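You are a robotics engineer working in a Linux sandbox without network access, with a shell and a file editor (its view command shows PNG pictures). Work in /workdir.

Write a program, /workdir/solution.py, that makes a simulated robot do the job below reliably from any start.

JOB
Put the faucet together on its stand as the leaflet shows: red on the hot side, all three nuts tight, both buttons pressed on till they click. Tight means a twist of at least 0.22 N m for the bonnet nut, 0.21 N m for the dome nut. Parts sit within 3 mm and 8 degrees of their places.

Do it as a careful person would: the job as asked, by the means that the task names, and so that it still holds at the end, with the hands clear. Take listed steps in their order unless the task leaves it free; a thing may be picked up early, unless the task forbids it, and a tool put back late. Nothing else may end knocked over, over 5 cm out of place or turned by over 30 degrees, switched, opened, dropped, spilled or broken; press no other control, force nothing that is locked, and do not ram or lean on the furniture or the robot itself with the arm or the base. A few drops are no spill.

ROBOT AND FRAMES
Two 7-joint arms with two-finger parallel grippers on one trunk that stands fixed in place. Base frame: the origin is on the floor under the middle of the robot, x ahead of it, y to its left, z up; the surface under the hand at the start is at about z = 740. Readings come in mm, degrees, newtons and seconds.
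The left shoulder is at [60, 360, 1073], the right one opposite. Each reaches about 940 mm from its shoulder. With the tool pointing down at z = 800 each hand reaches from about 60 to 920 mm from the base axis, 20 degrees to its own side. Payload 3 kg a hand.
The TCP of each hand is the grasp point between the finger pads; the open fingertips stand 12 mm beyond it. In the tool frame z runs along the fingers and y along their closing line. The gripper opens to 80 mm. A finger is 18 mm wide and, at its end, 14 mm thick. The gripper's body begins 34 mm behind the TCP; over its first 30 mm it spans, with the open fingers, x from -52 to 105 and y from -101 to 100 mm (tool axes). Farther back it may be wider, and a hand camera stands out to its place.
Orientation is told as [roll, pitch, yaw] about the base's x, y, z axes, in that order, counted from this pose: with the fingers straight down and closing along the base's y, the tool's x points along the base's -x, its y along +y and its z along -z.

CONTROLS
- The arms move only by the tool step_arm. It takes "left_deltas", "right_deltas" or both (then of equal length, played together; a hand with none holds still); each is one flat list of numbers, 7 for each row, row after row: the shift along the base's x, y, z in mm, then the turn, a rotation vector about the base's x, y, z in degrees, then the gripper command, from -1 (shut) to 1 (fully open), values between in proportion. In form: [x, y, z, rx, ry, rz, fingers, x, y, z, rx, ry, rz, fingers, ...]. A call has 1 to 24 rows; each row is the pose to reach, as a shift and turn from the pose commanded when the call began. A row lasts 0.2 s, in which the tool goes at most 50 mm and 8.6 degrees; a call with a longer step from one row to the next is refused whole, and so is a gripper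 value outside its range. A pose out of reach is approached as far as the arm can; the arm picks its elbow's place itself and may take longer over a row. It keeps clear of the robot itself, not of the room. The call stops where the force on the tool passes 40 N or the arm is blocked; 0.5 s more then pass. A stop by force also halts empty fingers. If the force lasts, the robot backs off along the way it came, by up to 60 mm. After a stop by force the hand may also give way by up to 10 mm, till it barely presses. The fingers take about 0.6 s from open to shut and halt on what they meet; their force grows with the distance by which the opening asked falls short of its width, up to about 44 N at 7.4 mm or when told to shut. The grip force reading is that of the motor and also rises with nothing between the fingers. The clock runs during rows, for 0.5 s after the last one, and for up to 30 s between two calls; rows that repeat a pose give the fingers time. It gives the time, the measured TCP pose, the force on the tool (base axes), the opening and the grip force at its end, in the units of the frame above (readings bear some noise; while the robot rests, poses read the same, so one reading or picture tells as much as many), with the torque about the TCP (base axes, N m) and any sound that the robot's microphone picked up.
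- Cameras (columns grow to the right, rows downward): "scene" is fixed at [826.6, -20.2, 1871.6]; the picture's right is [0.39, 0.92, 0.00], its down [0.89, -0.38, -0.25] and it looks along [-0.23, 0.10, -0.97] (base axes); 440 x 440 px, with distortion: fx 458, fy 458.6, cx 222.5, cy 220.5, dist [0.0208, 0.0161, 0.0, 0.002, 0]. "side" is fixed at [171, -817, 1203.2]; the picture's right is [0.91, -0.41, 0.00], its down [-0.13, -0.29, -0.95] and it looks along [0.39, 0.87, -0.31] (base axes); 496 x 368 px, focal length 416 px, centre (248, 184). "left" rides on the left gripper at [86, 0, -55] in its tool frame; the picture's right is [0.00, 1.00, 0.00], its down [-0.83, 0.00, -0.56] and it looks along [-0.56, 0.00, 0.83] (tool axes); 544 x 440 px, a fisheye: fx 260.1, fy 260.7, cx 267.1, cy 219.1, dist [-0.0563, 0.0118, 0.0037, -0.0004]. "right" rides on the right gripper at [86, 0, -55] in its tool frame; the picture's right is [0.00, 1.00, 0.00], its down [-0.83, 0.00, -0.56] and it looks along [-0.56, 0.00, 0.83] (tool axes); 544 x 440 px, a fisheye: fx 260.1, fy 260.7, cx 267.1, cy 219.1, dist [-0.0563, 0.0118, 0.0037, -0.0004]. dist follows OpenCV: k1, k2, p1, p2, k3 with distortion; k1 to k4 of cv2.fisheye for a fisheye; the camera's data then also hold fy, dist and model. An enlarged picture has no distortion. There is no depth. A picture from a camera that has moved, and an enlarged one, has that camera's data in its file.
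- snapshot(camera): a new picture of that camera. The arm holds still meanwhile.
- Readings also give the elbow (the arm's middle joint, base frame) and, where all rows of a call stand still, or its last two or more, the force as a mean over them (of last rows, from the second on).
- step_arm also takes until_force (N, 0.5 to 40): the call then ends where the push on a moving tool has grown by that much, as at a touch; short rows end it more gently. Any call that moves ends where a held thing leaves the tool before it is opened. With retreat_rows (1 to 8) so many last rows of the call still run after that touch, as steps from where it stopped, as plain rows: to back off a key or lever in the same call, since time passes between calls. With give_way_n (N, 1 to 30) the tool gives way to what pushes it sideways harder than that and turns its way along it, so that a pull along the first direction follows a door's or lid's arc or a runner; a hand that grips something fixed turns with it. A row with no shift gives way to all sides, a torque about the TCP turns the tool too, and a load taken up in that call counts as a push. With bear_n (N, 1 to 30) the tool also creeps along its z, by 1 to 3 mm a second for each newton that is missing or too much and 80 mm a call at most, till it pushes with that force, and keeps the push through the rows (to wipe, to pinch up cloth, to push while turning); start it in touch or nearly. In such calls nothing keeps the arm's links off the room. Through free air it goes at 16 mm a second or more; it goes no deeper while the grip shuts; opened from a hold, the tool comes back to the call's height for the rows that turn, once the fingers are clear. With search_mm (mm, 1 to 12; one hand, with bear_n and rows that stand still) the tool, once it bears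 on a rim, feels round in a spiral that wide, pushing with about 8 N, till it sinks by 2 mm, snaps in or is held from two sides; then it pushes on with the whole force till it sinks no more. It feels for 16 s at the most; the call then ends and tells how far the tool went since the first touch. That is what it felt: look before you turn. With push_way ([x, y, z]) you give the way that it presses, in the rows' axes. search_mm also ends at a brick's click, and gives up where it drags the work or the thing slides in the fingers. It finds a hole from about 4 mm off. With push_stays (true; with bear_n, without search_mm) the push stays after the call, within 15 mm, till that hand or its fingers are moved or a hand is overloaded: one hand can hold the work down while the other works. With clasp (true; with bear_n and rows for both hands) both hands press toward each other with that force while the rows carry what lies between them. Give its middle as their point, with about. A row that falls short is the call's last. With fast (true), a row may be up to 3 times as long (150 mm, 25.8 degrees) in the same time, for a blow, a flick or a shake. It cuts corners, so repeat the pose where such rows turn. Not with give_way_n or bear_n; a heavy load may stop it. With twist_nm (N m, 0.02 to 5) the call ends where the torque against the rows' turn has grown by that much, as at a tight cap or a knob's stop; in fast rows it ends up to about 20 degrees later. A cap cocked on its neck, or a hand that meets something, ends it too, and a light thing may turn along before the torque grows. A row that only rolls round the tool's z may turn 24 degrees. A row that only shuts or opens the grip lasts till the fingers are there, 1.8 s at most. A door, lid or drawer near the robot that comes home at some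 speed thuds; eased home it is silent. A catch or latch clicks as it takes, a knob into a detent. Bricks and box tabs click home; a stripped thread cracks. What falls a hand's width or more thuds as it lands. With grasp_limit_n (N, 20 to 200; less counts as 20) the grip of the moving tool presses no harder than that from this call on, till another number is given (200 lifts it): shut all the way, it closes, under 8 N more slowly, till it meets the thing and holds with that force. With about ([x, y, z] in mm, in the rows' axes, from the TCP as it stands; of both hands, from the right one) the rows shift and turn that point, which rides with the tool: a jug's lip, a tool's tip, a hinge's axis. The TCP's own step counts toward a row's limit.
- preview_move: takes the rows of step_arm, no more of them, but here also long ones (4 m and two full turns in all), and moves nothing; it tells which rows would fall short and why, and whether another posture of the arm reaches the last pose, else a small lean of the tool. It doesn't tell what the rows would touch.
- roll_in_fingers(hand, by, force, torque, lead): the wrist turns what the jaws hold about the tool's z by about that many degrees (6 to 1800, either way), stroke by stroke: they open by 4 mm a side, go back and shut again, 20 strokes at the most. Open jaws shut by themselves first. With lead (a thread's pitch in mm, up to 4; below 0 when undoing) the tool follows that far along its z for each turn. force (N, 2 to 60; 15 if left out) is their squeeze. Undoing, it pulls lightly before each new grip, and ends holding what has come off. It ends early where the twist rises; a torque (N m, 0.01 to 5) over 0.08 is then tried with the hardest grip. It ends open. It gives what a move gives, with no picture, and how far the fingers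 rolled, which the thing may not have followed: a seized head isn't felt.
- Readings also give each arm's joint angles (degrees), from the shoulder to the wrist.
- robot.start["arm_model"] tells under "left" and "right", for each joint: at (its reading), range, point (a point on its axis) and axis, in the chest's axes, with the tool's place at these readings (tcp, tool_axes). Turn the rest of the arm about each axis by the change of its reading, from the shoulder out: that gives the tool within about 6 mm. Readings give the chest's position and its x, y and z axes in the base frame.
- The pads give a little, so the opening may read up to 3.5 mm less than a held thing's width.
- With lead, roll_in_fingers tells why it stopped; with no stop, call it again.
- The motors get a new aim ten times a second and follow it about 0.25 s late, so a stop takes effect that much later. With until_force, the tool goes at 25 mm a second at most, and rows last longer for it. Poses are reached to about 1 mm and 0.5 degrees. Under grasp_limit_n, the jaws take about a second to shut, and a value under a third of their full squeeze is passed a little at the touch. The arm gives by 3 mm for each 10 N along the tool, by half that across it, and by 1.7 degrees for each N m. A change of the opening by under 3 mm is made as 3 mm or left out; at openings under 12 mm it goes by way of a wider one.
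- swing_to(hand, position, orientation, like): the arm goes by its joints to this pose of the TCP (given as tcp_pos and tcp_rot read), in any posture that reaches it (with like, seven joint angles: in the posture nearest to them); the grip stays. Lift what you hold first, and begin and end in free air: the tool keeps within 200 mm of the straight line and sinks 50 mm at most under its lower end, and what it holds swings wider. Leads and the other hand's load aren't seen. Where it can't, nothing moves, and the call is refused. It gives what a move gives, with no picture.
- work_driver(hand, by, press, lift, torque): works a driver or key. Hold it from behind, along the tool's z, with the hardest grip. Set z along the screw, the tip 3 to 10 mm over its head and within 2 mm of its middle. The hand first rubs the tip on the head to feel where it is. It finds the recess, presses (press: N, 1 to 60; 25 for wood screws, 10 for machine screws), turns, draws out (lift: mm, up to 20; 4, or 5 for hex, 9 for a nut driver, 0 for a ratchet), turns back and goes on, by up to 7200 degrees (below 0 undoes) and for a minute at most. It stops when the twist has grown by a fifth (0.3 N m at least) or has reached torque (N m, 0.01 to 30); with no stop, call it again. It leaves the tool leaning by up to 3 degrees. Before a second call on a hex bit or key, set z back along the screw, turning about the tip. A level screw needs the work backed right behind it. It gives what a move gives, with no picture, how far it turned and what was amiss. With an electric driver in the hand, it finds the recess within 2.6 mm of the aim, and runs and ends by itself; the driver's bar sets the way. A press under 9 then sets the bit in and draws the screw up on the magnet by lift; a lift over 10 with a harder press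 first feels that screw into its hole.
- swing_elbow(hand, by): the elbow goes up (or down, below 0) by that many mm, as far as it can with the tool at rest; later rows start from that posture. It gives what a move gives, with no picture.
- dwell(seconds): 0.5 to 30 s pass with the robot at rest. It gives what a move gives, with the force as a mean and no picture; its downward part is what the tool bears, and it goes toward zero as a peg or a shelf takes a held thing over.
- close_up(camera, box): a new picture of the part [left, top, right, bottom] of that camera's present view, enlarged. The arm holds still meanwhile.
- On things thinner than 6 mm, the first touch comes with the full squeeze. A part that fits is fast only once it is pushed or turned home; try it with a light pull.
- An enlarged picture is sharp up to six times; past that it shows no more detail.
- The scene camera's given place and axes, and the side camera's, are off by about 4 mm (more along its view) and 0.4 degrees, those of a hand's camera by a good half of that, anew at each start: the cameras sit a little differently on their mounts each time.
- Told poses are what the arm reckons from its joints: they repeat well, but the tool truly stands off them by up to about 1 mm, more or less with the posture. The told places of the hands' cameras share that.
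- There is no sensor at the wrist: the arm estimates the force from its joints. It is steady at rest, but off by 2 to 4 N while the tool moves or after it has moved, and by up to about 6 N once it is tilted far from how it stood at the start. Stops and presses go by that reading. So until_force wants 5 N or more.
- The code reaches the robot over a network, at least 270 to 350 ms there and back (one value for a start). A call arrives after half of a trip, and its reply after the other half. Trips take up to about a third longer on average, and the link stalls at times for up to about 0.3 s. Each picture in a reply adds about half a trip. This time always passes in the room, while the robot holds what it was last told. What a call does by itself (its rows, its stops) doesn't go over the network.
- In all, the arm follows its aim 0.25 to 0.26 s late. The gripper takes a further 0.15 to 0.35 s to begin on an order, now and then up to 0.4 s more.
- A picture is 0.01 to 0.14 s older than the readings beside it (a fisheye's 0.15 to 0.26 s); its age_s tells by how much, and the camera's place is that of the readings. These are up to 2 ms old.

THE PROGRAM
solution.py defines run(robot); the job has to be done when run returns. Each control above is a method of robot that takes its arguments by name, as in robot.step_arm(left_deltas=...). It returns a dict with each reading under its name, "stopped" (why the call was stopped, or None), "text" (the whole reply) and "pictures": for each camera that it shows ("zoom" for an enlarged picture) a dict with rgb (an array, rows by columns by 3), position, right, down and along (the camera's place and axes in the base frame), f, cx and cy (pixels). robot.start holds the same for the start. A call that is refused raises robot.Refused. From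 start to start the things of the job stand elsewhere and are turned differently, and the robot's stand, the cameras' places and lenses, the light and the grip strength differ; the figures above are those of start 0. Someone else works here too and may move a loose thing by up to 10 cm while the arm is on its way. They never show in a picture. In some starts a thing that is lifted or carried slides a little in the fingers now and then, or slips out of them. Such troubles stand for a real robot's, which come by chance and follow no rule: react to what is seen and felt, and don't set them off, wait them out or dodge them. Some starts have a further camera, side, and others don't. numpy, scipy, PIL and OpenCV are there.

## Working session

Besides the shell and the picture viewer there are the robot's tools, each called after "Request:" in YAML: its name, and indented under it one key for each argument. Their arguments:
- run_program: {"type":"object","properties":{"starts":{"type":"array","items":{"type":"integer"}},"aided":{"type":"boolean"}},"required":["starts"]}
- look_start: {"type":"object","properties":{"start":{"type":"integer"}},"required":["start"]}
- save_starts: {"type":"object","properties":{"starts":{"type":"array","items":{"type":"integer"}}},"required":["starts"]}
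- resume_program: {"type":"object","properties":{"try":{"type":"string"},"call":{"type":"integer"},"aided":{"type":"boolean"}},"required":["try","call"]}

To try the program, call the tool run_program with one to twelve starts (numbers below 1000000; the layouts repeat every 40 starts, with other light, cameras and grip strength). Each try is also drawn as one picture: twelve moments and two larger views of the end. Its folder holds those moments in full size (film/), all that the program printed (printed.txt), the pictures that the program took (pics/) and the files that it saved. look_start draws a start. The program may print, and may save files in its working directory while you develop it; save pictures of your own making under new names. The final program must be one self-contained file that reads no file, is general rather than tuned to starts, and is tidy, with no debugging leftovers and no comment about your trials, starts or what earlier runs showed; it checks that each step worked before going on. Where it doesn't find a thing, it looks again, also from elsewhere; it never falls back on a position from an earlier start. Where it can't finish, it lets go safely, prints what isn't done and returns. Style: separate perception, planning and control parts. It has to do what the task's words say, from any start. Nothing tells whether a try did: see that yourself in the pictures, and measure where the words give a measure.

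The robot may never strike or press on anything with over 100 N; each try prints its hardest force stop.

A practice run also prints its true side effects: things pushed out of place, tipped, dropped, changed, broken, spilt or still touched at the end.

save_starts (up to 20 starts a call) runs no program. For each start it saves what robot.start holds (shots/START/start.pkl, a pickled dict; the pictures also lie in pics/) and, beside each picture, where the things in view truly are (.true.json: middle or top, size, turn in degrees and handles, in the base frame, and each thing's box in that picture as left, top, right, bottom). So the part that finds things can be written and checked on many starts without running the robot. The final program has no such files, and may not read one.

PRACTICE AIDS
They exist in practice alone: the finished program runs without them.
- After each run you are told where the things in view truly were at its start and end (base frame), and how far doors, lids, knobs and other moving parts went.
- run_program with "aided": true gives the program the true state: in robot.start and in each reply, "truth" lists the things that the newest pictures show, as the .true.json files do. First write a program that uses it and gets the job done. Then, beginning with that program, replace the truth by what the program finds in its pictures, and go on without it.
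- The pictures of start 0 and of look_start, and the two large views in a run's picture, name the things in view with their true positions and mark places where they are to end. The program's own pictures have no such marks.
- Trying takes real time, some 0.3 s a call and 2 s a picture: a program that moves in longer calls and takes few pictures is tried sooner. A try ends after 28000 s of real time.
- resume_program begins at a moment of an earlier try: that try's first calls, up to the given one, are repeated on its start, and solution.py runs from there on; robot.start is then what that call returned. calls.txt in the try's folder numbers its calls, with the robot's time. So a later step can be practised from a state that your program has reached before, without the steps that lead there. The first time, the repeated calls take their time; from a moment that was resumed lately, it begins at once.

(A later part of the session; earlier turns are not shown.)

View /workdir/runs/062_start25/film.png

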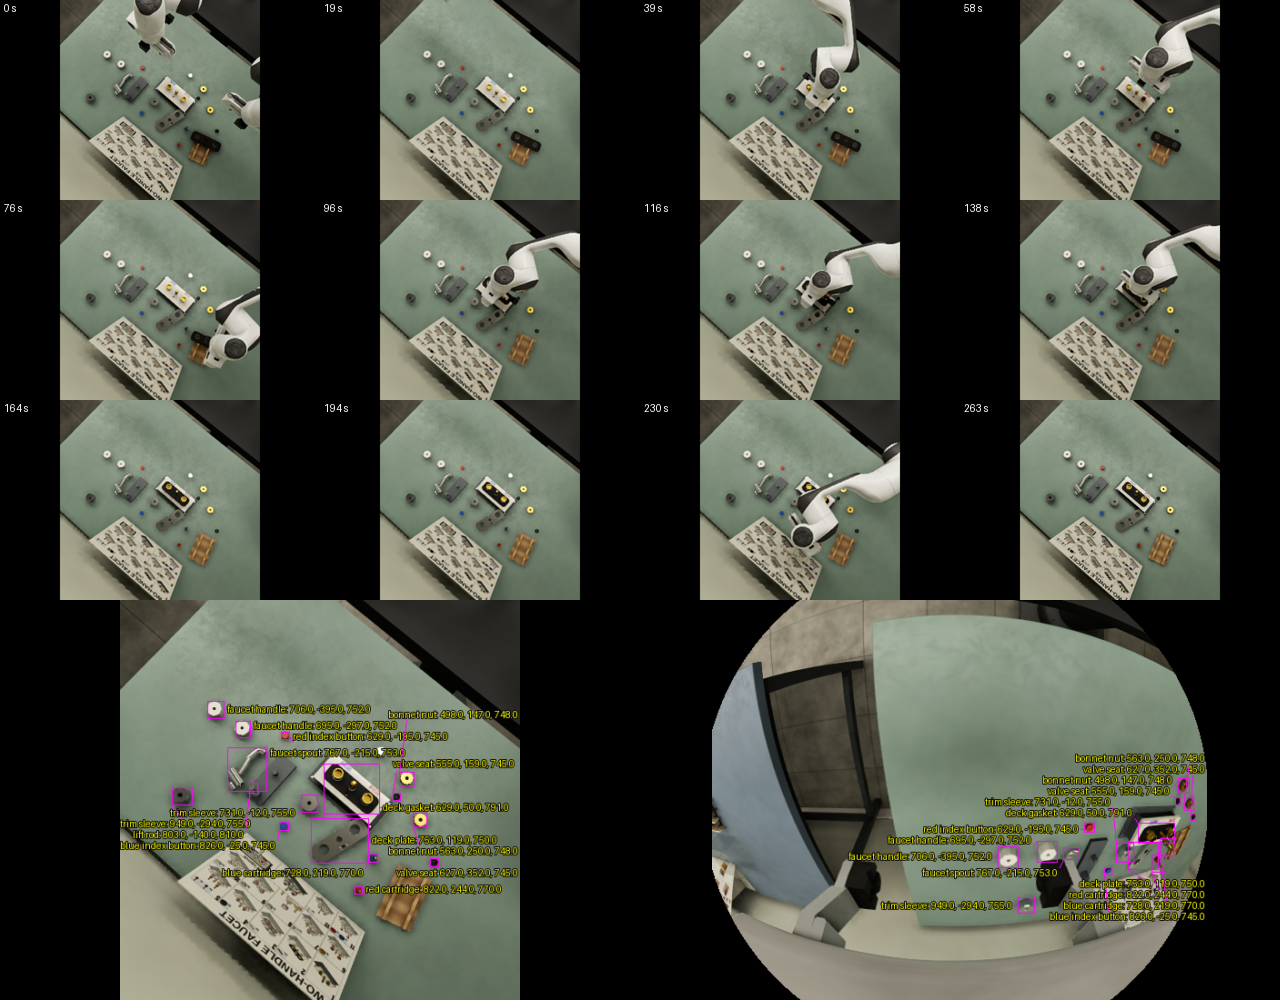

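View /workdir/runs/062_start23/film.png

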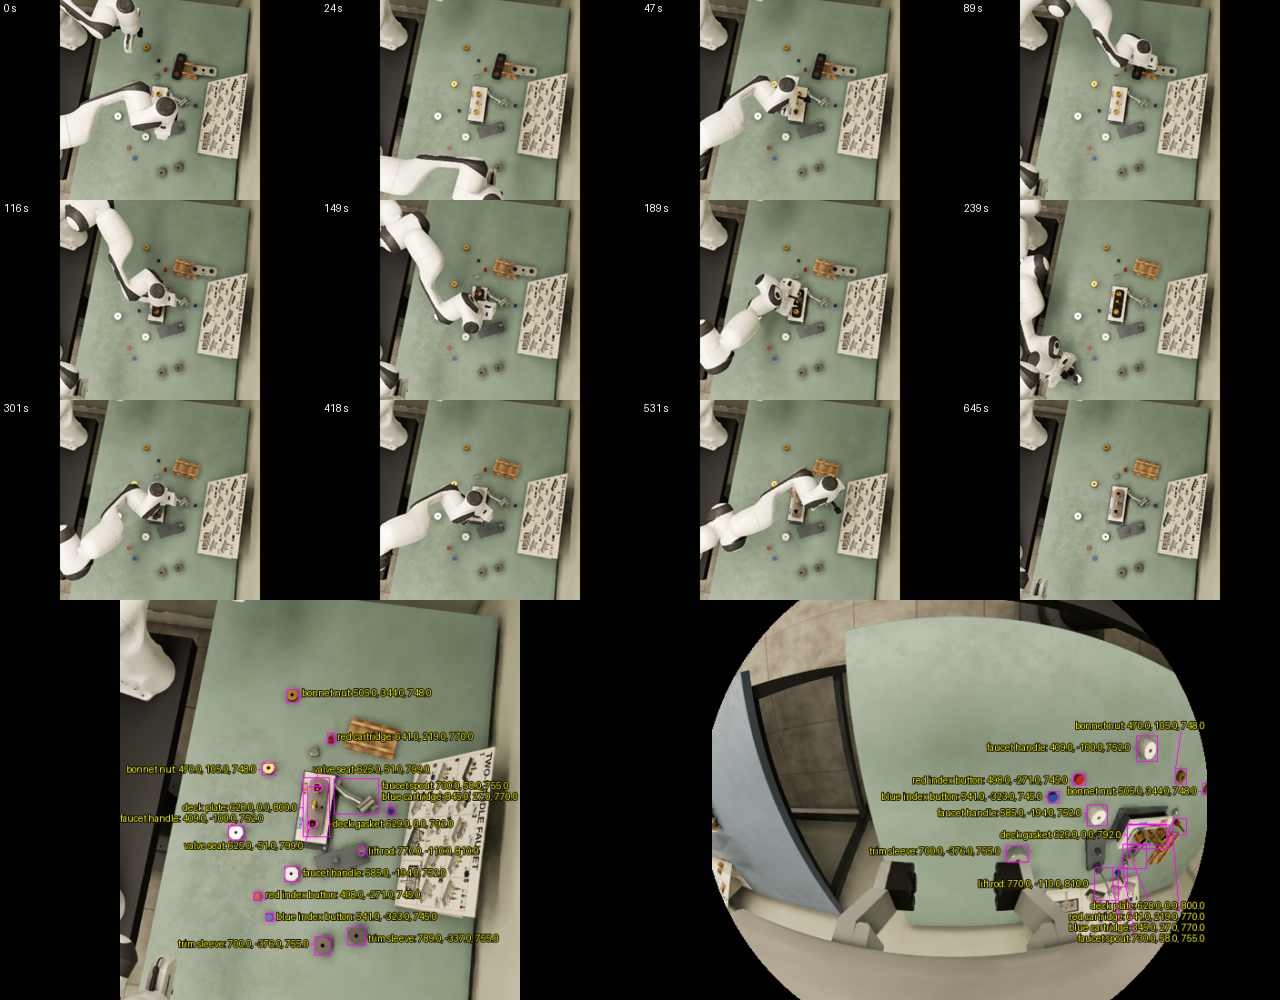

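```bash
cd /workdir/dev; wc -l p*.py; cat p4_planning.py
```

```text
   183 p1_geometry.py
   249 p2_shapes.py
   668 p3_perception.py
   581 p4_planning.py
   255 p5_control.py
   520 p6_job.py
    11 pics.py
  2467 total
# ======================================================================== planning

TRAVEL_Z = 898.0        # the hand and its load pass over everything on the table at this height
MOST_STRETCH, EASY_STRETCH = 715.0, 660.0       # from the shoulder to the wrist
LEAST_STRETCH, CRAMPED_STRETCH = 220.0, 330.0
MOST_TWIST, EASY_TWIST = 152.0, 110.0           # of the last joint, from the middle of its range
LEAST_FLEX, EASY_FLEX = 22.0, 40.0              # between the forearm and the tool
LIGHT_PUSH, FIRM_PUSH = 10.0, 34.0
HOME = 2.3              # a part that is no farther than this from its place is home
QUARTER_TURN = 20.0     # the cost of leaving a part a quarter turn from upright
MAKESHIFT = 70.0        # the cost of letting go of a part so that it may tip over

# Where each part is gripped: the height of the TCP over the part's foot, and the part's width there.
GRIPS = {GASKET: (11.5, 55), PLATE: (14, 55), SEAT: (17, 20), BONNET: (18, 35), DOME: (14.5, 28), SLEEVE: (31, 45),
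         HANDLE: (18, 40), ROD: (110, 14.6), SPOUT: (42, 30),
         **{shape: (48, 8) for shape in CARTRIDGES.values()}, **{shape: (14, 22) for shape in BUTTONS.values()}}


class Reach:
    """What an arm can reach with its elbow up."""
    UPPER_ARM, FOREARM, WRIST_LINK, HAND = 327.0, 393.0, 88.0, 207.0

    def __init__(self, start, side):
        model = start['arm_model'][side]
        self.shoulder = np.array(start['chest position']) + np.array(model['point'][0]) @ start['chest axes']
        self.middle_twist = np.mean(model['range'][6]) * np.sign(np.dot(model['axis'][6], model['tool_axes'][2]) * -1)

    def bend(self, pose, swivel=0.0):
        """With the elbow swung so far aside: the wrist, the forearm's direction and that on to the tool's axis."""
        fingers = pose[:3, 2]
        wrist = flange = pose[:3, 3] - self.HAND * fingers
        for _ in range(3):
            stretch, way = np.linalg.norm(wrist - self.shoulder), unit(wrist - self.shoulder)
            cosine = (self.FOREARM ** 2 + stretch ** 2 - self.UPPER_ARM ** 2) / (2 * self.FOREARM * stretch)
            dip, aside = np.arccos(min(cosine, 1.0)) - np.radians(12), np.radians(swivel)
            down = unit(way * way[2] - Z)
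            forearm = way * np.cos(dip) + (down * np.cos(aside) + np.cross(way, down) * np.sin(aside)) * np.sin(dip)
            link = unit(forearm - (forearm @ fingers) * fingers)
            wrist = flange - self.WRIST_LINK * link
        return wrist, forearm, link

    def posture(self, pose):
        """The stretch, the twist and the flex with which the arm holds the tool in a pose."""
        wrist, forearm, link = self.bend(pose)
        twist = np.degrees(np.arctan2(np.cross(link, pose[:3, 0]) @ pose[:3, 2], -link @ pose[:3, 0]))
        flex = np.degrees(np.arccos(forearm @ pose[:3, 2])) * (link[:2] @ (wrist - self.shoulder)[:2] > 0)
        return np.linalg.norm(wrist - self.shoulder), wrap(twist - self.middle_twist), flex

    def limbs(self, pose):
        """The room that the wrist and the forearm may take, wherever the arm puts its elbow."""
        solids = []
        for swivel in (-32, 0, 32):
            wrist, forearm, link = self.bend(pose, swivel)
            hinge = np.cross(link, pose[:3, 2])
            solids += [Cylinder(wrist - 45 * hinge, wrist + 40 * hinge, 50),
                       Cylinder(wrist + 40 * hinge, wrist + 130 * hinge, 56),
                       Cylinder(wrist, wrist - 300 * forearm, 52),
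                       Cylinder(wrist + 80 * hinge, wrist + 40 * hinge - 170 * forearm, 45),
                       Cylinder(wrist, wrist + (self.WRIST_LINK + 45) * link, 52)]
        return solids

    def cost(self, pose, room=0.0):
        """How awkward a pose is; infinite if it is out of reach or leaves less room than asked to twist."""
        stretch, twist, flex = self.posture(pose)
        twist = abs(twist) + room
        if not LEAST_STRETCH < stretch < MOST_STRETCH or twist > MOST_TWIST or flex < LEAST_FLEX:
            return np.inf
        return (stretch / 600 + 3 * ramp(stretch, EASY_STRETCH, MOST_STRETCH)
                + 2 * ramp(stretch, CRAMPED_STRETCH, LEAST_STRETCH) + 2 * ramp(flex, EASY_FLEX, LEAST_FLEX)
                + twist / 200 + 2 * ramp(twist, EASY_TWIST, MOST_TWIST))

    def route(self, start, goal, step=45.0):
        """Poses along the straight line to a goal that turn the way round which the last joint allows."""
        first, last = start[:3, :3], goal[:3, :3]
        swing = rotvec_of(turn_between(first[:, 2], last[:, 2]))
        roll = rotvec_of(last @ (turn(swing) @ first).T) @ -last[:, 2]
        unrolled = self.posture(frame(goal[:3, 3], turn(swing) @ first))[1]
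        drift = wrap(unrolled - self.posture(start)[1])
        wanted = self.posture(goal)[1] - self.posture(start)[1] - drift
        roll += 360 * round((wanted - roll) / 360) * (abs(roll) > 25)
        shift = goal[:3, 3] - start[:3, 3]
        count = int(np.ceil(max(1, np.linalg.norm(shift) / step, np.hypot(np.linalg.norm(swing), roll) / 8)))
        return [frame(start[:3, 3] + share * shift, turn(share * swing) @ first @ turn(-Z * share * roll))
                for share in np.arange(1, count + 1) / count]


@dataclass(eq=False)
class Grasp:
    pose: np.ndarray        # of the tool, in the part's frame
    width: float
    cost: float = 0.0
    play: float = 12.0      # how much wider than the part the fingers open

    @property
    def opening(self):
        return self.width + self.play


def tool_pose(position, yaw=0.0, lean=0.0):
    """The tool pointing down, then leaning about its closing line (above 0: the camera rises)."""
    return frame(position, turn(Z * yaw) @ turn(Y * lean) @ TOOL_DOWN)


def plain_grasps(shape, spacing=15.0):
    """The grasps with which a part can be put in its place."""
    height, width = GRIPS[shape]
    if shape in (GASKET, PLATE):        # at the middle: held to one side, they wedge on the post
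        return [Grasp(tool_pose((3.5, 0, height), yaw), width) for yaw in (90, -90)]
    if shape is SPOUT:                  # leaning away from the hand that holds the tube
        return [Grasp(tool_pose(Z * height, 180, -10), width)]
    return [Grasp(tool_pose(Z * height, yaw), width) for yaw in np.arange(0, 360, spacing)]


def tube_grasp(spout, index=3, share=0.63, way=1, roll=0):
    """From above on a lying spout's tube; with way 1 the camera is on the outlet's side."""
    up, tube = Y * np.sign(spout.pose[2, 1]), SPOUT.solids[index]
    axes = np.stack([way * tube.axis, np.cross(-up, way * tube.axis), -up], 1)
    middle = frame(tube.start + share * (tube.end - tube.start), axes @ turn(X * roll))
    return Grasp(middle @ frame(Z * -4), 2 * tube.radius, abs(roll) / 10 + (index == 4))


def righting_grasps(shape):
    """From above on a part that has fallen over: across its axis, or failing that askew or from end to end."""
    part = shape.part
    width = GRIPS[part][1]
    if shape.round:
        middle = frame(Z * min(part.height / 2, part.height - 8.5), turn(X * 180))
        return [Grasp(middle @ tool_pose(Z * 6, yaw), width) for yaw in range(0, 360, 15)]

    def at(along, over, width, skew=0, *more):
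        return [Grasp(frame(Z * along, turn(X * -90)) @ tool_pose(Z * over, yaw + skew), width, *more)
                for yaw in (90, -90)]

    if part is ROD:
        return at(107, 7, width) + at(80, 10, 5.2) + at(50, 10, 5.2) + at(20, 10, 5.2)
    endwise = at(part.height / 2, max(6, part.radius - 6), part.height, 90)
    if part not in CARTRIDGES.values():
        return at(part.height / 2, 6, width) + endwise
    askew = [at(along, 6, width, way * skew, QUARTER_TURN, play) for way in (1, -1)     # the fingers swing it into line
             for along, width, skew, play in ((11, 20, 25, 16), (45, 8, 25, 20), (45, 8, 50, 36))]
    return at(11, 6, 20) + at(40, 6, 8) + endwise + sum(askew, [])


def upright_grasps(thing):
    """All grasps from straight above with which a part can be taken from where it lies."""
    if thing.shape is SPOUT:
        up = np.sign(thing.pose[2, 1])
        return [tube_grasp(thing, *spot, way, roll) for spot in ((2, 0.45), (2, 0.8), (3, 0.5), (4, 0.5))
                for way in (1, -1) for roll in (0, 15, -15)] + \
               [Grasp(frame((0, 4 * up, 24.5), np.stack([way * up * X, way * Z, -up * Y], 1)), 49, 1.0)
                for way in (1, -1)]
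    if thing.shape in (GASKET, PLATE):      # across the strip, or over one end with a finger in the big hole
        height, width = GRIPS[thing.shape]
        return [Grasp(tool_pose((3.5, y, height), yaw), width, abs(y) / 40)
                for y in (-60, -48, -24, 0, 24, 48, 60) for yaw in (90, -90)] + \
               [Grasp(tool_pose((0, y, height + 1), yaw), 20.5, 3.0, 8.5) for y in (72.5, -72.5) for yaw in (0, 180)]
    return righting_grasps(thing.shape) if thing.shape.tumbled_from else plain_grasps(thing.shape, 7.5)


def leaned(grasp, lean, corner):
    """The grasp, leaning about its closing line, and holding so many mm toward the pads' lower corners."""
    pad = frame((np.sign(lean) * corner, 0, max(6, 5 + abs(lean) / 12 + corner / 4)))
    return replace(grasp, pose=grasp.pose @ frame(Z * 6, turn(Y * lean)) @ inverse(pad),
                   cost=grasp.cost + abs(lean) / 10 + 2 * (corner > 2))


def off_the_floor(thing, grasp):
    """The grasp, drawn back as far as the hand needs to stay off what a part lies on; none if that is too far."""
    floor = thing.skin[:, 2].min() + 1.5
    if thing.shape.leans or thing.shape is ROD or floor < TABLE_Z + 5:
        floor = TABLE_Z
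    rise = max(0.0, floor + 1 - lowest_point(thing.pose @ grasp.pose, grasp.opening))
    if rise < (3.5 if thing.shape.part.round else 6):
        return replace(grasp, pose=shifted(grasp.pose, thing.pose[2, :3] * rise))
    return None


def carrying_grasps(thing):
    """All grasps with which a part can be taken from where it lies, leaning ones too."""
    leans = [(0, 0)] + [(way * angle, 2 * (angle > 30)) for angle in range(12, 53, 4) for way in (1, -1)]
    leans += [(way * angle, 5) for angle in (32, 36, 40) for way in (1, -1) if thing.shape.height > 15]
    grasps = [off_the_floor(thing, leaned(grasp, *lean)) for grasp in upright_grasps(thing) for lean in leans]
    return [grasp for grasp in grasps if grasp]


def fetching_grasps(thing):
    """The grasps with which a part can be taken on its way to the faucet."""
    if thing.shape is ROD:
        return carrying_grasps(thing)
    if thing.shape.part is ROD:     # leaning back over its knob
        return [grasp for grasp in carrying_grasps(thing) if grasp.pose[2, 2] < -0.6 and grasp.width > 10]
    if thing.shape.tumbled_from:
        return []
    return [tube_grasp(thing)] if thing.shape is SPOUT else plain_grasps(thing.shape)


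def shifting_grasps(thing):
    """The grasps with which a part can be set down elsewhere; those that right a fallen one cost least."""
    if not thing.shape.tumbled_from and thing.shape is not ROD:
        return carrying_grasps(thing)
    prices = [(grasp, cheapest(ways_to_rest(thing.shape, grasp))[0]) for grasp in carrying_grasps(thing)]
    return [replace(grasp, cost=grasp.cost + price) for grasp, price in prices if price < MAKESHIFT]


def next_grasps(shape, rest):
    """If a part is let go on its side in a pose over the origin: how it then lies, and the grasps that right it."""
    for thing in at_rest(Thing(shape, shifted(rest, Z * TABLE_Z))):
        if thing.shape in ON_ITS_SIDE.values():
            grasps = [grasp for grasp in fetching_grasps(thing) or shifting_grasps(thing) if grasp.cost < QUARTER_TURN]
            return Thing(thing.shape, shifted(thing.pose, -Z * TABLE_Z)), grasps
    return None, []


class Obstacles:
    """The things around a place, as points, also lowered: what comes down to the place has to pass them."""
    DROPS = (0, 12, 25, 50, 80, 120)

    def __init__(self, things, place, way_up=Z, span=260):
        self.things, self.points, self.owners = things, np.zeros((0, 3)), np.zeros(0, int)
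        for index, thing in enumerate(things):
            skin = thing.skin[np.linalg.norm(thing.skin[:, :2] - place[:2], axis=1) < span]
            if len(skin):
                points = np.vstack([skin - way_up * drop for drop in self.DROPS])
                points = points[points[:, 2] > TABLE_Z]
                points = points[np.unique(np.rint(points / 3) @ [1, 1e3, 1e6], return_index=True)[1]]
                self.points = np.vstack([self.points, points])
                self.owners = np.append(self.owners, np.full(len(points), index))

    def clearance(self, body, above=-np.inf):
        """How near a body comes to the points above a height (30 at most), and to which thing."""
        local = carry(inverse(body.pose), self.points)
        best, owner = 30.0, None
        for solid in body.shape.solids:
            low, high = solid.bounds
            near = np.all((local > low - best) & (local < high + best), 1) & (self.points[:, 2] > above)
            if near.any():
                distances = solid.distance(local[near])
                if distances.min() < best:
                    best, owner = distances.min(), self.things[self.owners[near][distances.argmin()]]
        return best, owner

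    @cached_property
    def tall(self):
        points = np.vstack([thing.skin for thing in self.things] + [np.zeros((0, 3))])
        return points[points[:, 2] > TABLE_Z + 25]

    def meet(self, solids):
        """Whether the table or something tall, near or far, touches one of the solids."""
        for solid in solids:
            low, high = solid.bounds
            near = self.tall[np.all((self.tall > low - 2) & (self.tall < high + 2), 1)]
            if low[2] < TABLE_Z + 15 or np.any(solid.distance(near) < 2):
                return True
        return False

    def hide(self, tool, point):
        """Whether something stands between the hand's camera and a point."""
        ray = point + np.linspace(0.1, 1, 25)[:, None] * (carry(tool, (86, 0, -55)) - point)
        return any(thing.distance(ray).min() < 0 for thing in self.things)


def crowding(clearance):
    return np.inf if clearance < 1.5 else 4 * ramp(-clearance, -12, -1.5) ** 2


def corners_of(solids):
    return np.vstack([np.stack(np.meshgrid(*np.transpose(solid.bounds)), -1).reshape(-1, 3) for solid in solids])


FINGER_CORNERS, PALM_CORNERS = corners_of(gripper(0).solids[:3]), corners_of(PALM[:-1])


def lowest_point(pose, opening):
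    """The height of the fingertips, or of the hand's body with 4 mm to spare."""
    fingers = np.vstack([(FINGER_CORNERS + Y * opening / 2) * (1, way, 1) for way in (1, -1)])
    return pose[2, 3] + min((fingers @ pose[2, :3]).min(), (PALM_CORNERS @ pose[2, :3]).min() - 4)


def rate_grasps(reach, thing, grasps, obstacles, enough=6):
< truncated lines 289-319 >
    """(cost, pose) in which a part can be let go over the table's origin with the hand clear of it, the best first.

    A part may be let go a little high or tilted. Failing all else, it is let go with the tool upright.
    """
    part, closing = shape.part, grasp.pose[:3, 1]
    rests = [(0, rest[:3, :3]) for rest in part.rests if part is not ROD]
    if part.round:
        rests += [(QUARTER_TURN, turn(X * 90) @ turn(Z * (way - heading(closing)))) for way in (0, 180)]
    if part in EITHER_WAY_UP or part in UPSIDE_DOWN:
        rests.append((2 * QUARTER_TURN * (part in UPSIDE_DOWN), turn(X * 180)))
    tilts = [(abs(tilt) / 3, turn(closing * tilt)) for tilt in ((0, 5, -5, 10, -10, 14, -14) if part.round else (0,))]
    choices = [(cost + more, rest @ tilt) for cost, rest in rests for more, tilt in tilts]
    ways = []
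    endwise = part.round and abs(closing[2]) > 0.9
    for cost, rotation in [*choices, (QUARTER_TURN if endwise else MAKESHIFT, TOOL_DOWN @ grasp.pose[:3, :3].T)]:
        if rotation[2] @ grasp.pose[:3, 2] < -0.4:
            pose = centred(shape, frame(-Z * (part.skin @ rotation[2]).min(), rotation))
            rise = max(0.0, -lowest_point(pose @ grasp.pose, grasp.opening))
            if rise < 6:
                ways.append((cost + rise / 2, shifted(pose, Z * rise)))
    return sorted(ways, key=lambda way: way[0])


def travel_height(tool, load=None):
    """The height of the TCP at which the hand, turned like this, and its load pass over everything."""
    lowest = lowest_point(tool, 40)
    if load is not None:
        lowest = min(lowest, carry(tool, load.skin)[:, 2].min())
    return TRAVEL_Z + tool[2, 3] - lowest


@dataclass(eq=False)
class Step:
    """A step of the leaflet. Heights are over the deck."""
    title: str
    shape: Shape
    place: tuple            # of the part's foot, in the stand's frame
    entry: float            # from this height down, its foot may touch the stand
    caught: float           # below this height, it has found its way in
    release: float          # the hand takes it down to this height, or as far as it goes
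    top: float              # the height of the face that is pressed once it is home
    straddle: float = 0.0   # the opening of the fingers that press it
    force: float = LIGHT_PUSH
    screwed: bool = False
    clicks: bool = False

    @property
    def part(self):
        return Thing(self.shape, frame(self.place))

    @property
    def leeway(self):
        """How far above its place the part may be felt and yet be driven home; a seat would only wedge."""
        return HOME if self.shape is SEAT else self.caught - self.place[2] + 1


def both_sides(title, shapes, foot, *numbers, **more):
    return [Step(f'{title} on the {side} side', shape, (0, y, foot), *numbers, **more)
            for side, y, shape in zip(('hot', 'cold'), (VALVE_Y, -VALVE_Y), shapes)]


STEPS = [
    Step('the gasket', GASKET, (0, 0, 0), 75, 72, 28.7, 3, 21, FIRM_PUSH),
    Step('the deck plate', PLATE, (0, 0, 3), 75, 28.8, 27, 13, 21),
    *both_sides('the valve seat', [SEAT] * 2, 4, 30, 27.3, 25, VALVE_TOP),
    *both_sides('the cartridge', CARTRIDGES.values(), 14, 30, 28.5, 12, 73, force=FIRM_PUSH),
    *both_sides('the bonnet nut', [BONNET] * 2, 21.5, 73, 29, 24, 37.5, 14, screwed=True),
    Step('the spout', SPOUT, (0, 0, 13.5), 75, 16.5, 11.5, 63, 20),
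    Step('the dome nut', DOME, (0, 0, 63), 75, 74, 70, 81, screwed=True),
    *both_sides('the trim sleeve', [SLEEVE] * 2, 13, 73, 17, 11, 43, 14),
    *both_sides('the handle', [HANDLE] * 2, 43, 73, 47, 41, 67, 14),
    *both_sides('the button', BUTTONS.values(), 68, 73, 72, 66.5, 79, force=FIRM_PUSH, clicks=True),
    Step('the lift rod', ROD, (ROD_X, 0, -12), 32, -8, -14, 104),
]


@dataclass(eq=False)
class Errand:
    """A hand takes a part with a grasp."""
    cost: float
    side: str
    thing: Thing
    grasp: Grasp


def cheapest(options):
    """Of (cost, ...) entries the one that costs least; an infinite cost if there is none."""
    return min(options, key=lambda option: option[0], default=(np.inf, None))


def opposite(side):
    return 'right' if side == 'left' else 'left'


class Planner:
    """Chooses hands, grasps and poses from what is known of the scene."""

    def __init__(self, scene, reaches):
        self.scene, self.reaches = scene, reaches
        self.failures = []      # the tool's poses in which grasps have gone wrong

    def grasps(self, side, thing, grasps):
        for tool in self.failures:
            grasps = [replace(grasp, cost=grasp.cost + 5 * alike(thing.pose @ grasp.pose, tool, 15, 25))
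                      for grasp in grasps]
        obstacles = Obstacles(self.scene.things(side, thing), thing.position, self.way_up(side, thing))
        return rate_grasps(self.reaches[side], thing, grasps, obstacles)

    def goal(self, side, step, grasp, thing=None):
        """(cost, pose) in which a hand best brings a part to its place."""
        stand = self.scene.stand[side]
        goals = [stand @ frame((*step.place[:2], max(step.release, step.place[2]) + 2))]
        if step.shape.round:
            own = heading(-grasp.pose[:3, 0])
            goals = [goals[0] @ frame(rotation=turn(Z * (yaw - own))) for yaw in range(0, 360, 30)]
        obstacles = Obstacles(self.scene.things(side, thing, STEPS.index(step)), goals[0][:3, 3])
        return cheapest([(tool_cost(self.reaches[side], tool, grasp.width + 7, obstacles, 45 * step.screwed)
                          + 2 * obstacles.hide(tool, goal[:3, 3] + Z * step.shape.height), goal)
                         for goal, tool in zip(goals, goals @ grasp.pose)])

    def meeting(self, side, grasp):
        """(cost, pose) in which a hand that holds the spout's tube best offers the hub to the other hand."""
        outward, up = (1 if side == 'left' else -1), -np.sign(grasp.pose[1, 2])
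        axes = np.stack([up * outward * X, up * unit((0, outward, 1)), unit((0, -outward, 1))], 1)
        poses = [frame((x, 0, 1010), turn(Z * yaw) @ axes) @ frame((40, 0, -40))
                 for x in (500, 560) for yaw in range(-30, 31, 15)]
        taking = plain_grasps(SPOUT)[0].pose
        return cheapest([(self.reaches[side].cost(pose @ grasp.pose) + self.reaches[opposite(side)].cost(pose @ taking),
                          pose) for pose in poses])

    def fetching(self, step):
        """The best errand that gets a step's part to its place, if there is one."""
        errands = []
        for thing in self.scene.lying(step.shape):
            for side in self.reaches:
                grasps = self.grasps(side, thing, fetching_grasps(thing))[0]
                for grasp in grasps[:1] if step.shape.round and step.shape is not ROD else grasps:
                    if thing.shape is SPOUT:
                        rest = self.meeting(side, grasp)[0]
                        rest += self.goal(opposite(side), step, plain_grasps(SPOUT)[0], thing)[0]
                    else:
                        rest = self.goal(side, step, grasp, thing)[0]
                    errands.append(Errand(grasp.cost + rest, side, thing, grasp))
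        return min((errand for errand in errands if errand.cost < np.inf), key=lambda errand: errand.cost, default=None)

    def faucet(self, side, steps):
        """The parts that some steps put on the stand."""
        return [Thing(step.shape, self.scene.stand[side] @ step.part.pose) for step in steps]

    def free_spots(self, side, thing):
        """Places in front of the robot with room for a part and a hand, the best first."""
        others = [*self.scene.things(side, thing), *self.faucet(side, STEPS)]
        taken = cKDTree(np.vstack([other.skin[:, :2] for other in others]))
        spots = np.stack(np.meshgrid(np.arange(410, 680, 20), np.arange(-420, 421, 20), [TABLE_Z]), -1).reshape(-1, 3)
        radius = np.linalg.norm((thing.shape.skin - thing.shape.middle)[:, :2], axis=1).max()
        room = taken.query(spots[:, :2])[0] - radius
        costs = np.abs(spots[:, 1]) / 200 + np.abs(spots[:, 0] - 450) / 200 - np.minimum(room, 70) / 25
        useful = (room > 15) & (np.linalg.norm(spots - thing.middle, axis=1) > 60)
        chosen = []
        for spot in spots[useful][np.argsort(costs[useful])]:
            if all(np.linalg.norm(spot - other) > 45 for other in chosen):
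                chosen.append(spot)
        return chosen[:20]

    def resting_place(self, side, thing, grasp):
        """(cost, pose) in which a hand best lets go of a part on the table; a rod held upright goes in its holder."""
        holders = [other.pose for other in self.scene.furniture if other.shape is HOLDER]
        if thing.shape is ROD and holders and cheapest(ways_to_rest(ROD, grasp))[0] >= MAKESHIFT:
            poses = [holders[0] @ frame(ROD_SOCKET, turn(Z * yaw)) for yaw in range(0, 360, 30)]
            return cheapest([(self.reaches[side].cost(pose @ grasp.pose), pose) for pose in poses])
        spots = self.free_spots(side, thing)
        yaws = range(-60, 61, 30) if thing.shape is SPOUT else range(0, 360, 30)
        for price, rest in ways_to_rest(thing.shape, grasp):
            fallen, sequels = next_grasps(thing.shape, rest)
            for spot in spots:
                obstacles = Obstacles(self.scene.things(side, thing), spot)
                options = []
                for place in [frame(spot, turn(Z * yaw)) for yaw in yaws]:
                    cost = price + tool_cost(self.reaches[side], place @ rest @ grasp.pose, grasp.opening, obstacles)
                    if thing.shape in (GASKET, PLATE):      # best turned as it is to be on the stand
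                        cost += abs(heading((inverse(self.scene.stand[side]) @ place @ rest)[:, 0])) / 30
                    if sequels and cost < np.inf:
                        then = Thing(fallen.shape, place @ fallen.pose)
                        cost += min([sequel.cost / 2 for reach in self.reaches.values()
                                     for sequel in rate_grasps(reach, then, sequels, obstacles, 1)[0]], default=np.inf)
                    options.append((cost, place @ rest))
                if cheapest(options)[0] < np.inf:
                    return cheapest(options)
        return np.inf, None

    def shifting(self, things, depth=2):
        """The best errand that moves one of the things to a free spot, or else one of those in their way."""
        errands, blockers = [], []
        for thing in things:
            for side in self.reaches:
                grasps, in_the_way = self.grasps(side, thing, shifting_grasps(thing))
                blockers += in_the_way
                for grasp in grasps:
                    cost = self.resting_place(side, thing, grasp)[0]
                    if cost < MAKESHIFT:
                        errands.append(Errand(grasp.cost + cost, side, thing, grasp))
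                        break
        blockers = [thing for thing in self.scene.loose if thing in blockers and thing.shape is not GASKET]
        if not errands and blockers and depth:
            return self.shifting(blockers, depth - 1)
        return min(errands, key=lambda errand: errand.cost, default=None)

    def shut_in(self):
        """The loose parts that no hand could fetch when their turn comes, with the faucet as it will then be."""
        order, things = [step.shape for step in STEPS], []
        for thing in self.scene.loose:
            index = order.index(thing.shape.part)
            later = [other for other in self.scene.loose
                     if other is not thing and order.index(other.shape.part) >= index]
            for side, reach in self.reaches.items():
                then = [Thing(STAND, self.scene.stand[side]), *self.faucet(side, STEPS[:index]), *self.scene.furniture]
                if rate_grasps(reach, thing, fetching_grasps(thing), Obstacles(then + later, thing.position), 1)[0]:
                    break
            else:
                things.append(thing)
        return things

    def way_out(self, side, thing):
        """The least level shift that takes a lying part out from under the deck's edge."""
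        stand = self.scene.stand[side]
        skin, (low, high) = carry(inverse(stand), thing.skin), STAND.solids[0].bounds
        skin = skin[skin[:, 2] < low[2]]
        for shift in [length * way for length in range(0, 60, 3) for way in (X, -X, Y, -Y)]:
            if not np.all((skin + shift > low - 2.5)[:, :2] & (skin + shift < high + 2.5)[:, :2], 1).any():
                return stand[:3, :3] @ shift
        return 0 * X

    def way_up(self, side, thing):
        """The hand's way to and from a part, for each mm of height: slanting, if the part is under the deck."""
        return Z + 0.6 * unit(self.way_out(side, thing))

    def at_the_post(self, tools, opening):
        """(cost, side, pose): the best hand and the best of some poses, given in the stand's frame."""
        options = []
        for side, reach in self.reaches.items():
            stand = self.scene.stand[side]
            obstacles = Obstacles(self.scene.furniture + self.scene.loose, stand[:3, 3])
            options += [(tool_cost(reach, stand @ tool, opening, obstacles) + index / 100, side, stand @ tool)
                        for index, tool in enumerate(tools)]
        return cheapest(options)

    def holding(self, step, foot):
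        """(cost, side, pose) in which a hand best holds a round part in its place, with its foot at a height."""
        grasp = plain_grasps(step.shape)[0]
        goals = {side: self.goal(side, step, grasp) for side in self.reaches}
        return cheapest([(cost, side, at_height(goal, self.scene.stand[side][2, 3] + foot) @ grasp.pose)
                         for side, (cost, goal) in goals.items()])

    def pressing(self, step, nudge=0.0):
        """(cost, side, pose) in which a hand's fingertips best press on a part that is home.

        A strip is pressed so far from its middle line: that frees one that has rolled and jammed.
        """
        if step.shape in (GASKET, PLATE):       # leaning, so that the hand's body clears the post
            return self.at_the_post([tool_pose((nudge, 0, step.top), yaw, 45) @ frame((9, 0, -FINGERTIP))
                                     for yaw in (180, 165, 195, 0, 15, -15)], step.straddle)
        options = []
        for side, reach in self.reaches.items():
            spot = self.scene.stand[side] @ frame((*step.place[:2], step.top))
            beside = [thing for thing in self.scene.things(side)
                      if thing.shape is STAND and step.place[1] or apart(thing.pose, spot) > 10]
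            obstacles = Obstacles(beside, spot[:3, 3])
            tools = [spot @ tool_pose(Z * FINGERTIP, yaw) for yaw in range(0, 360, 30)]
            options += [(tool_cost(reach, tool, step.straddle, obstacles) + index / 100, side, tool)
                        for index, tool in enumerate(tools)]
        return cheapest(options)
```

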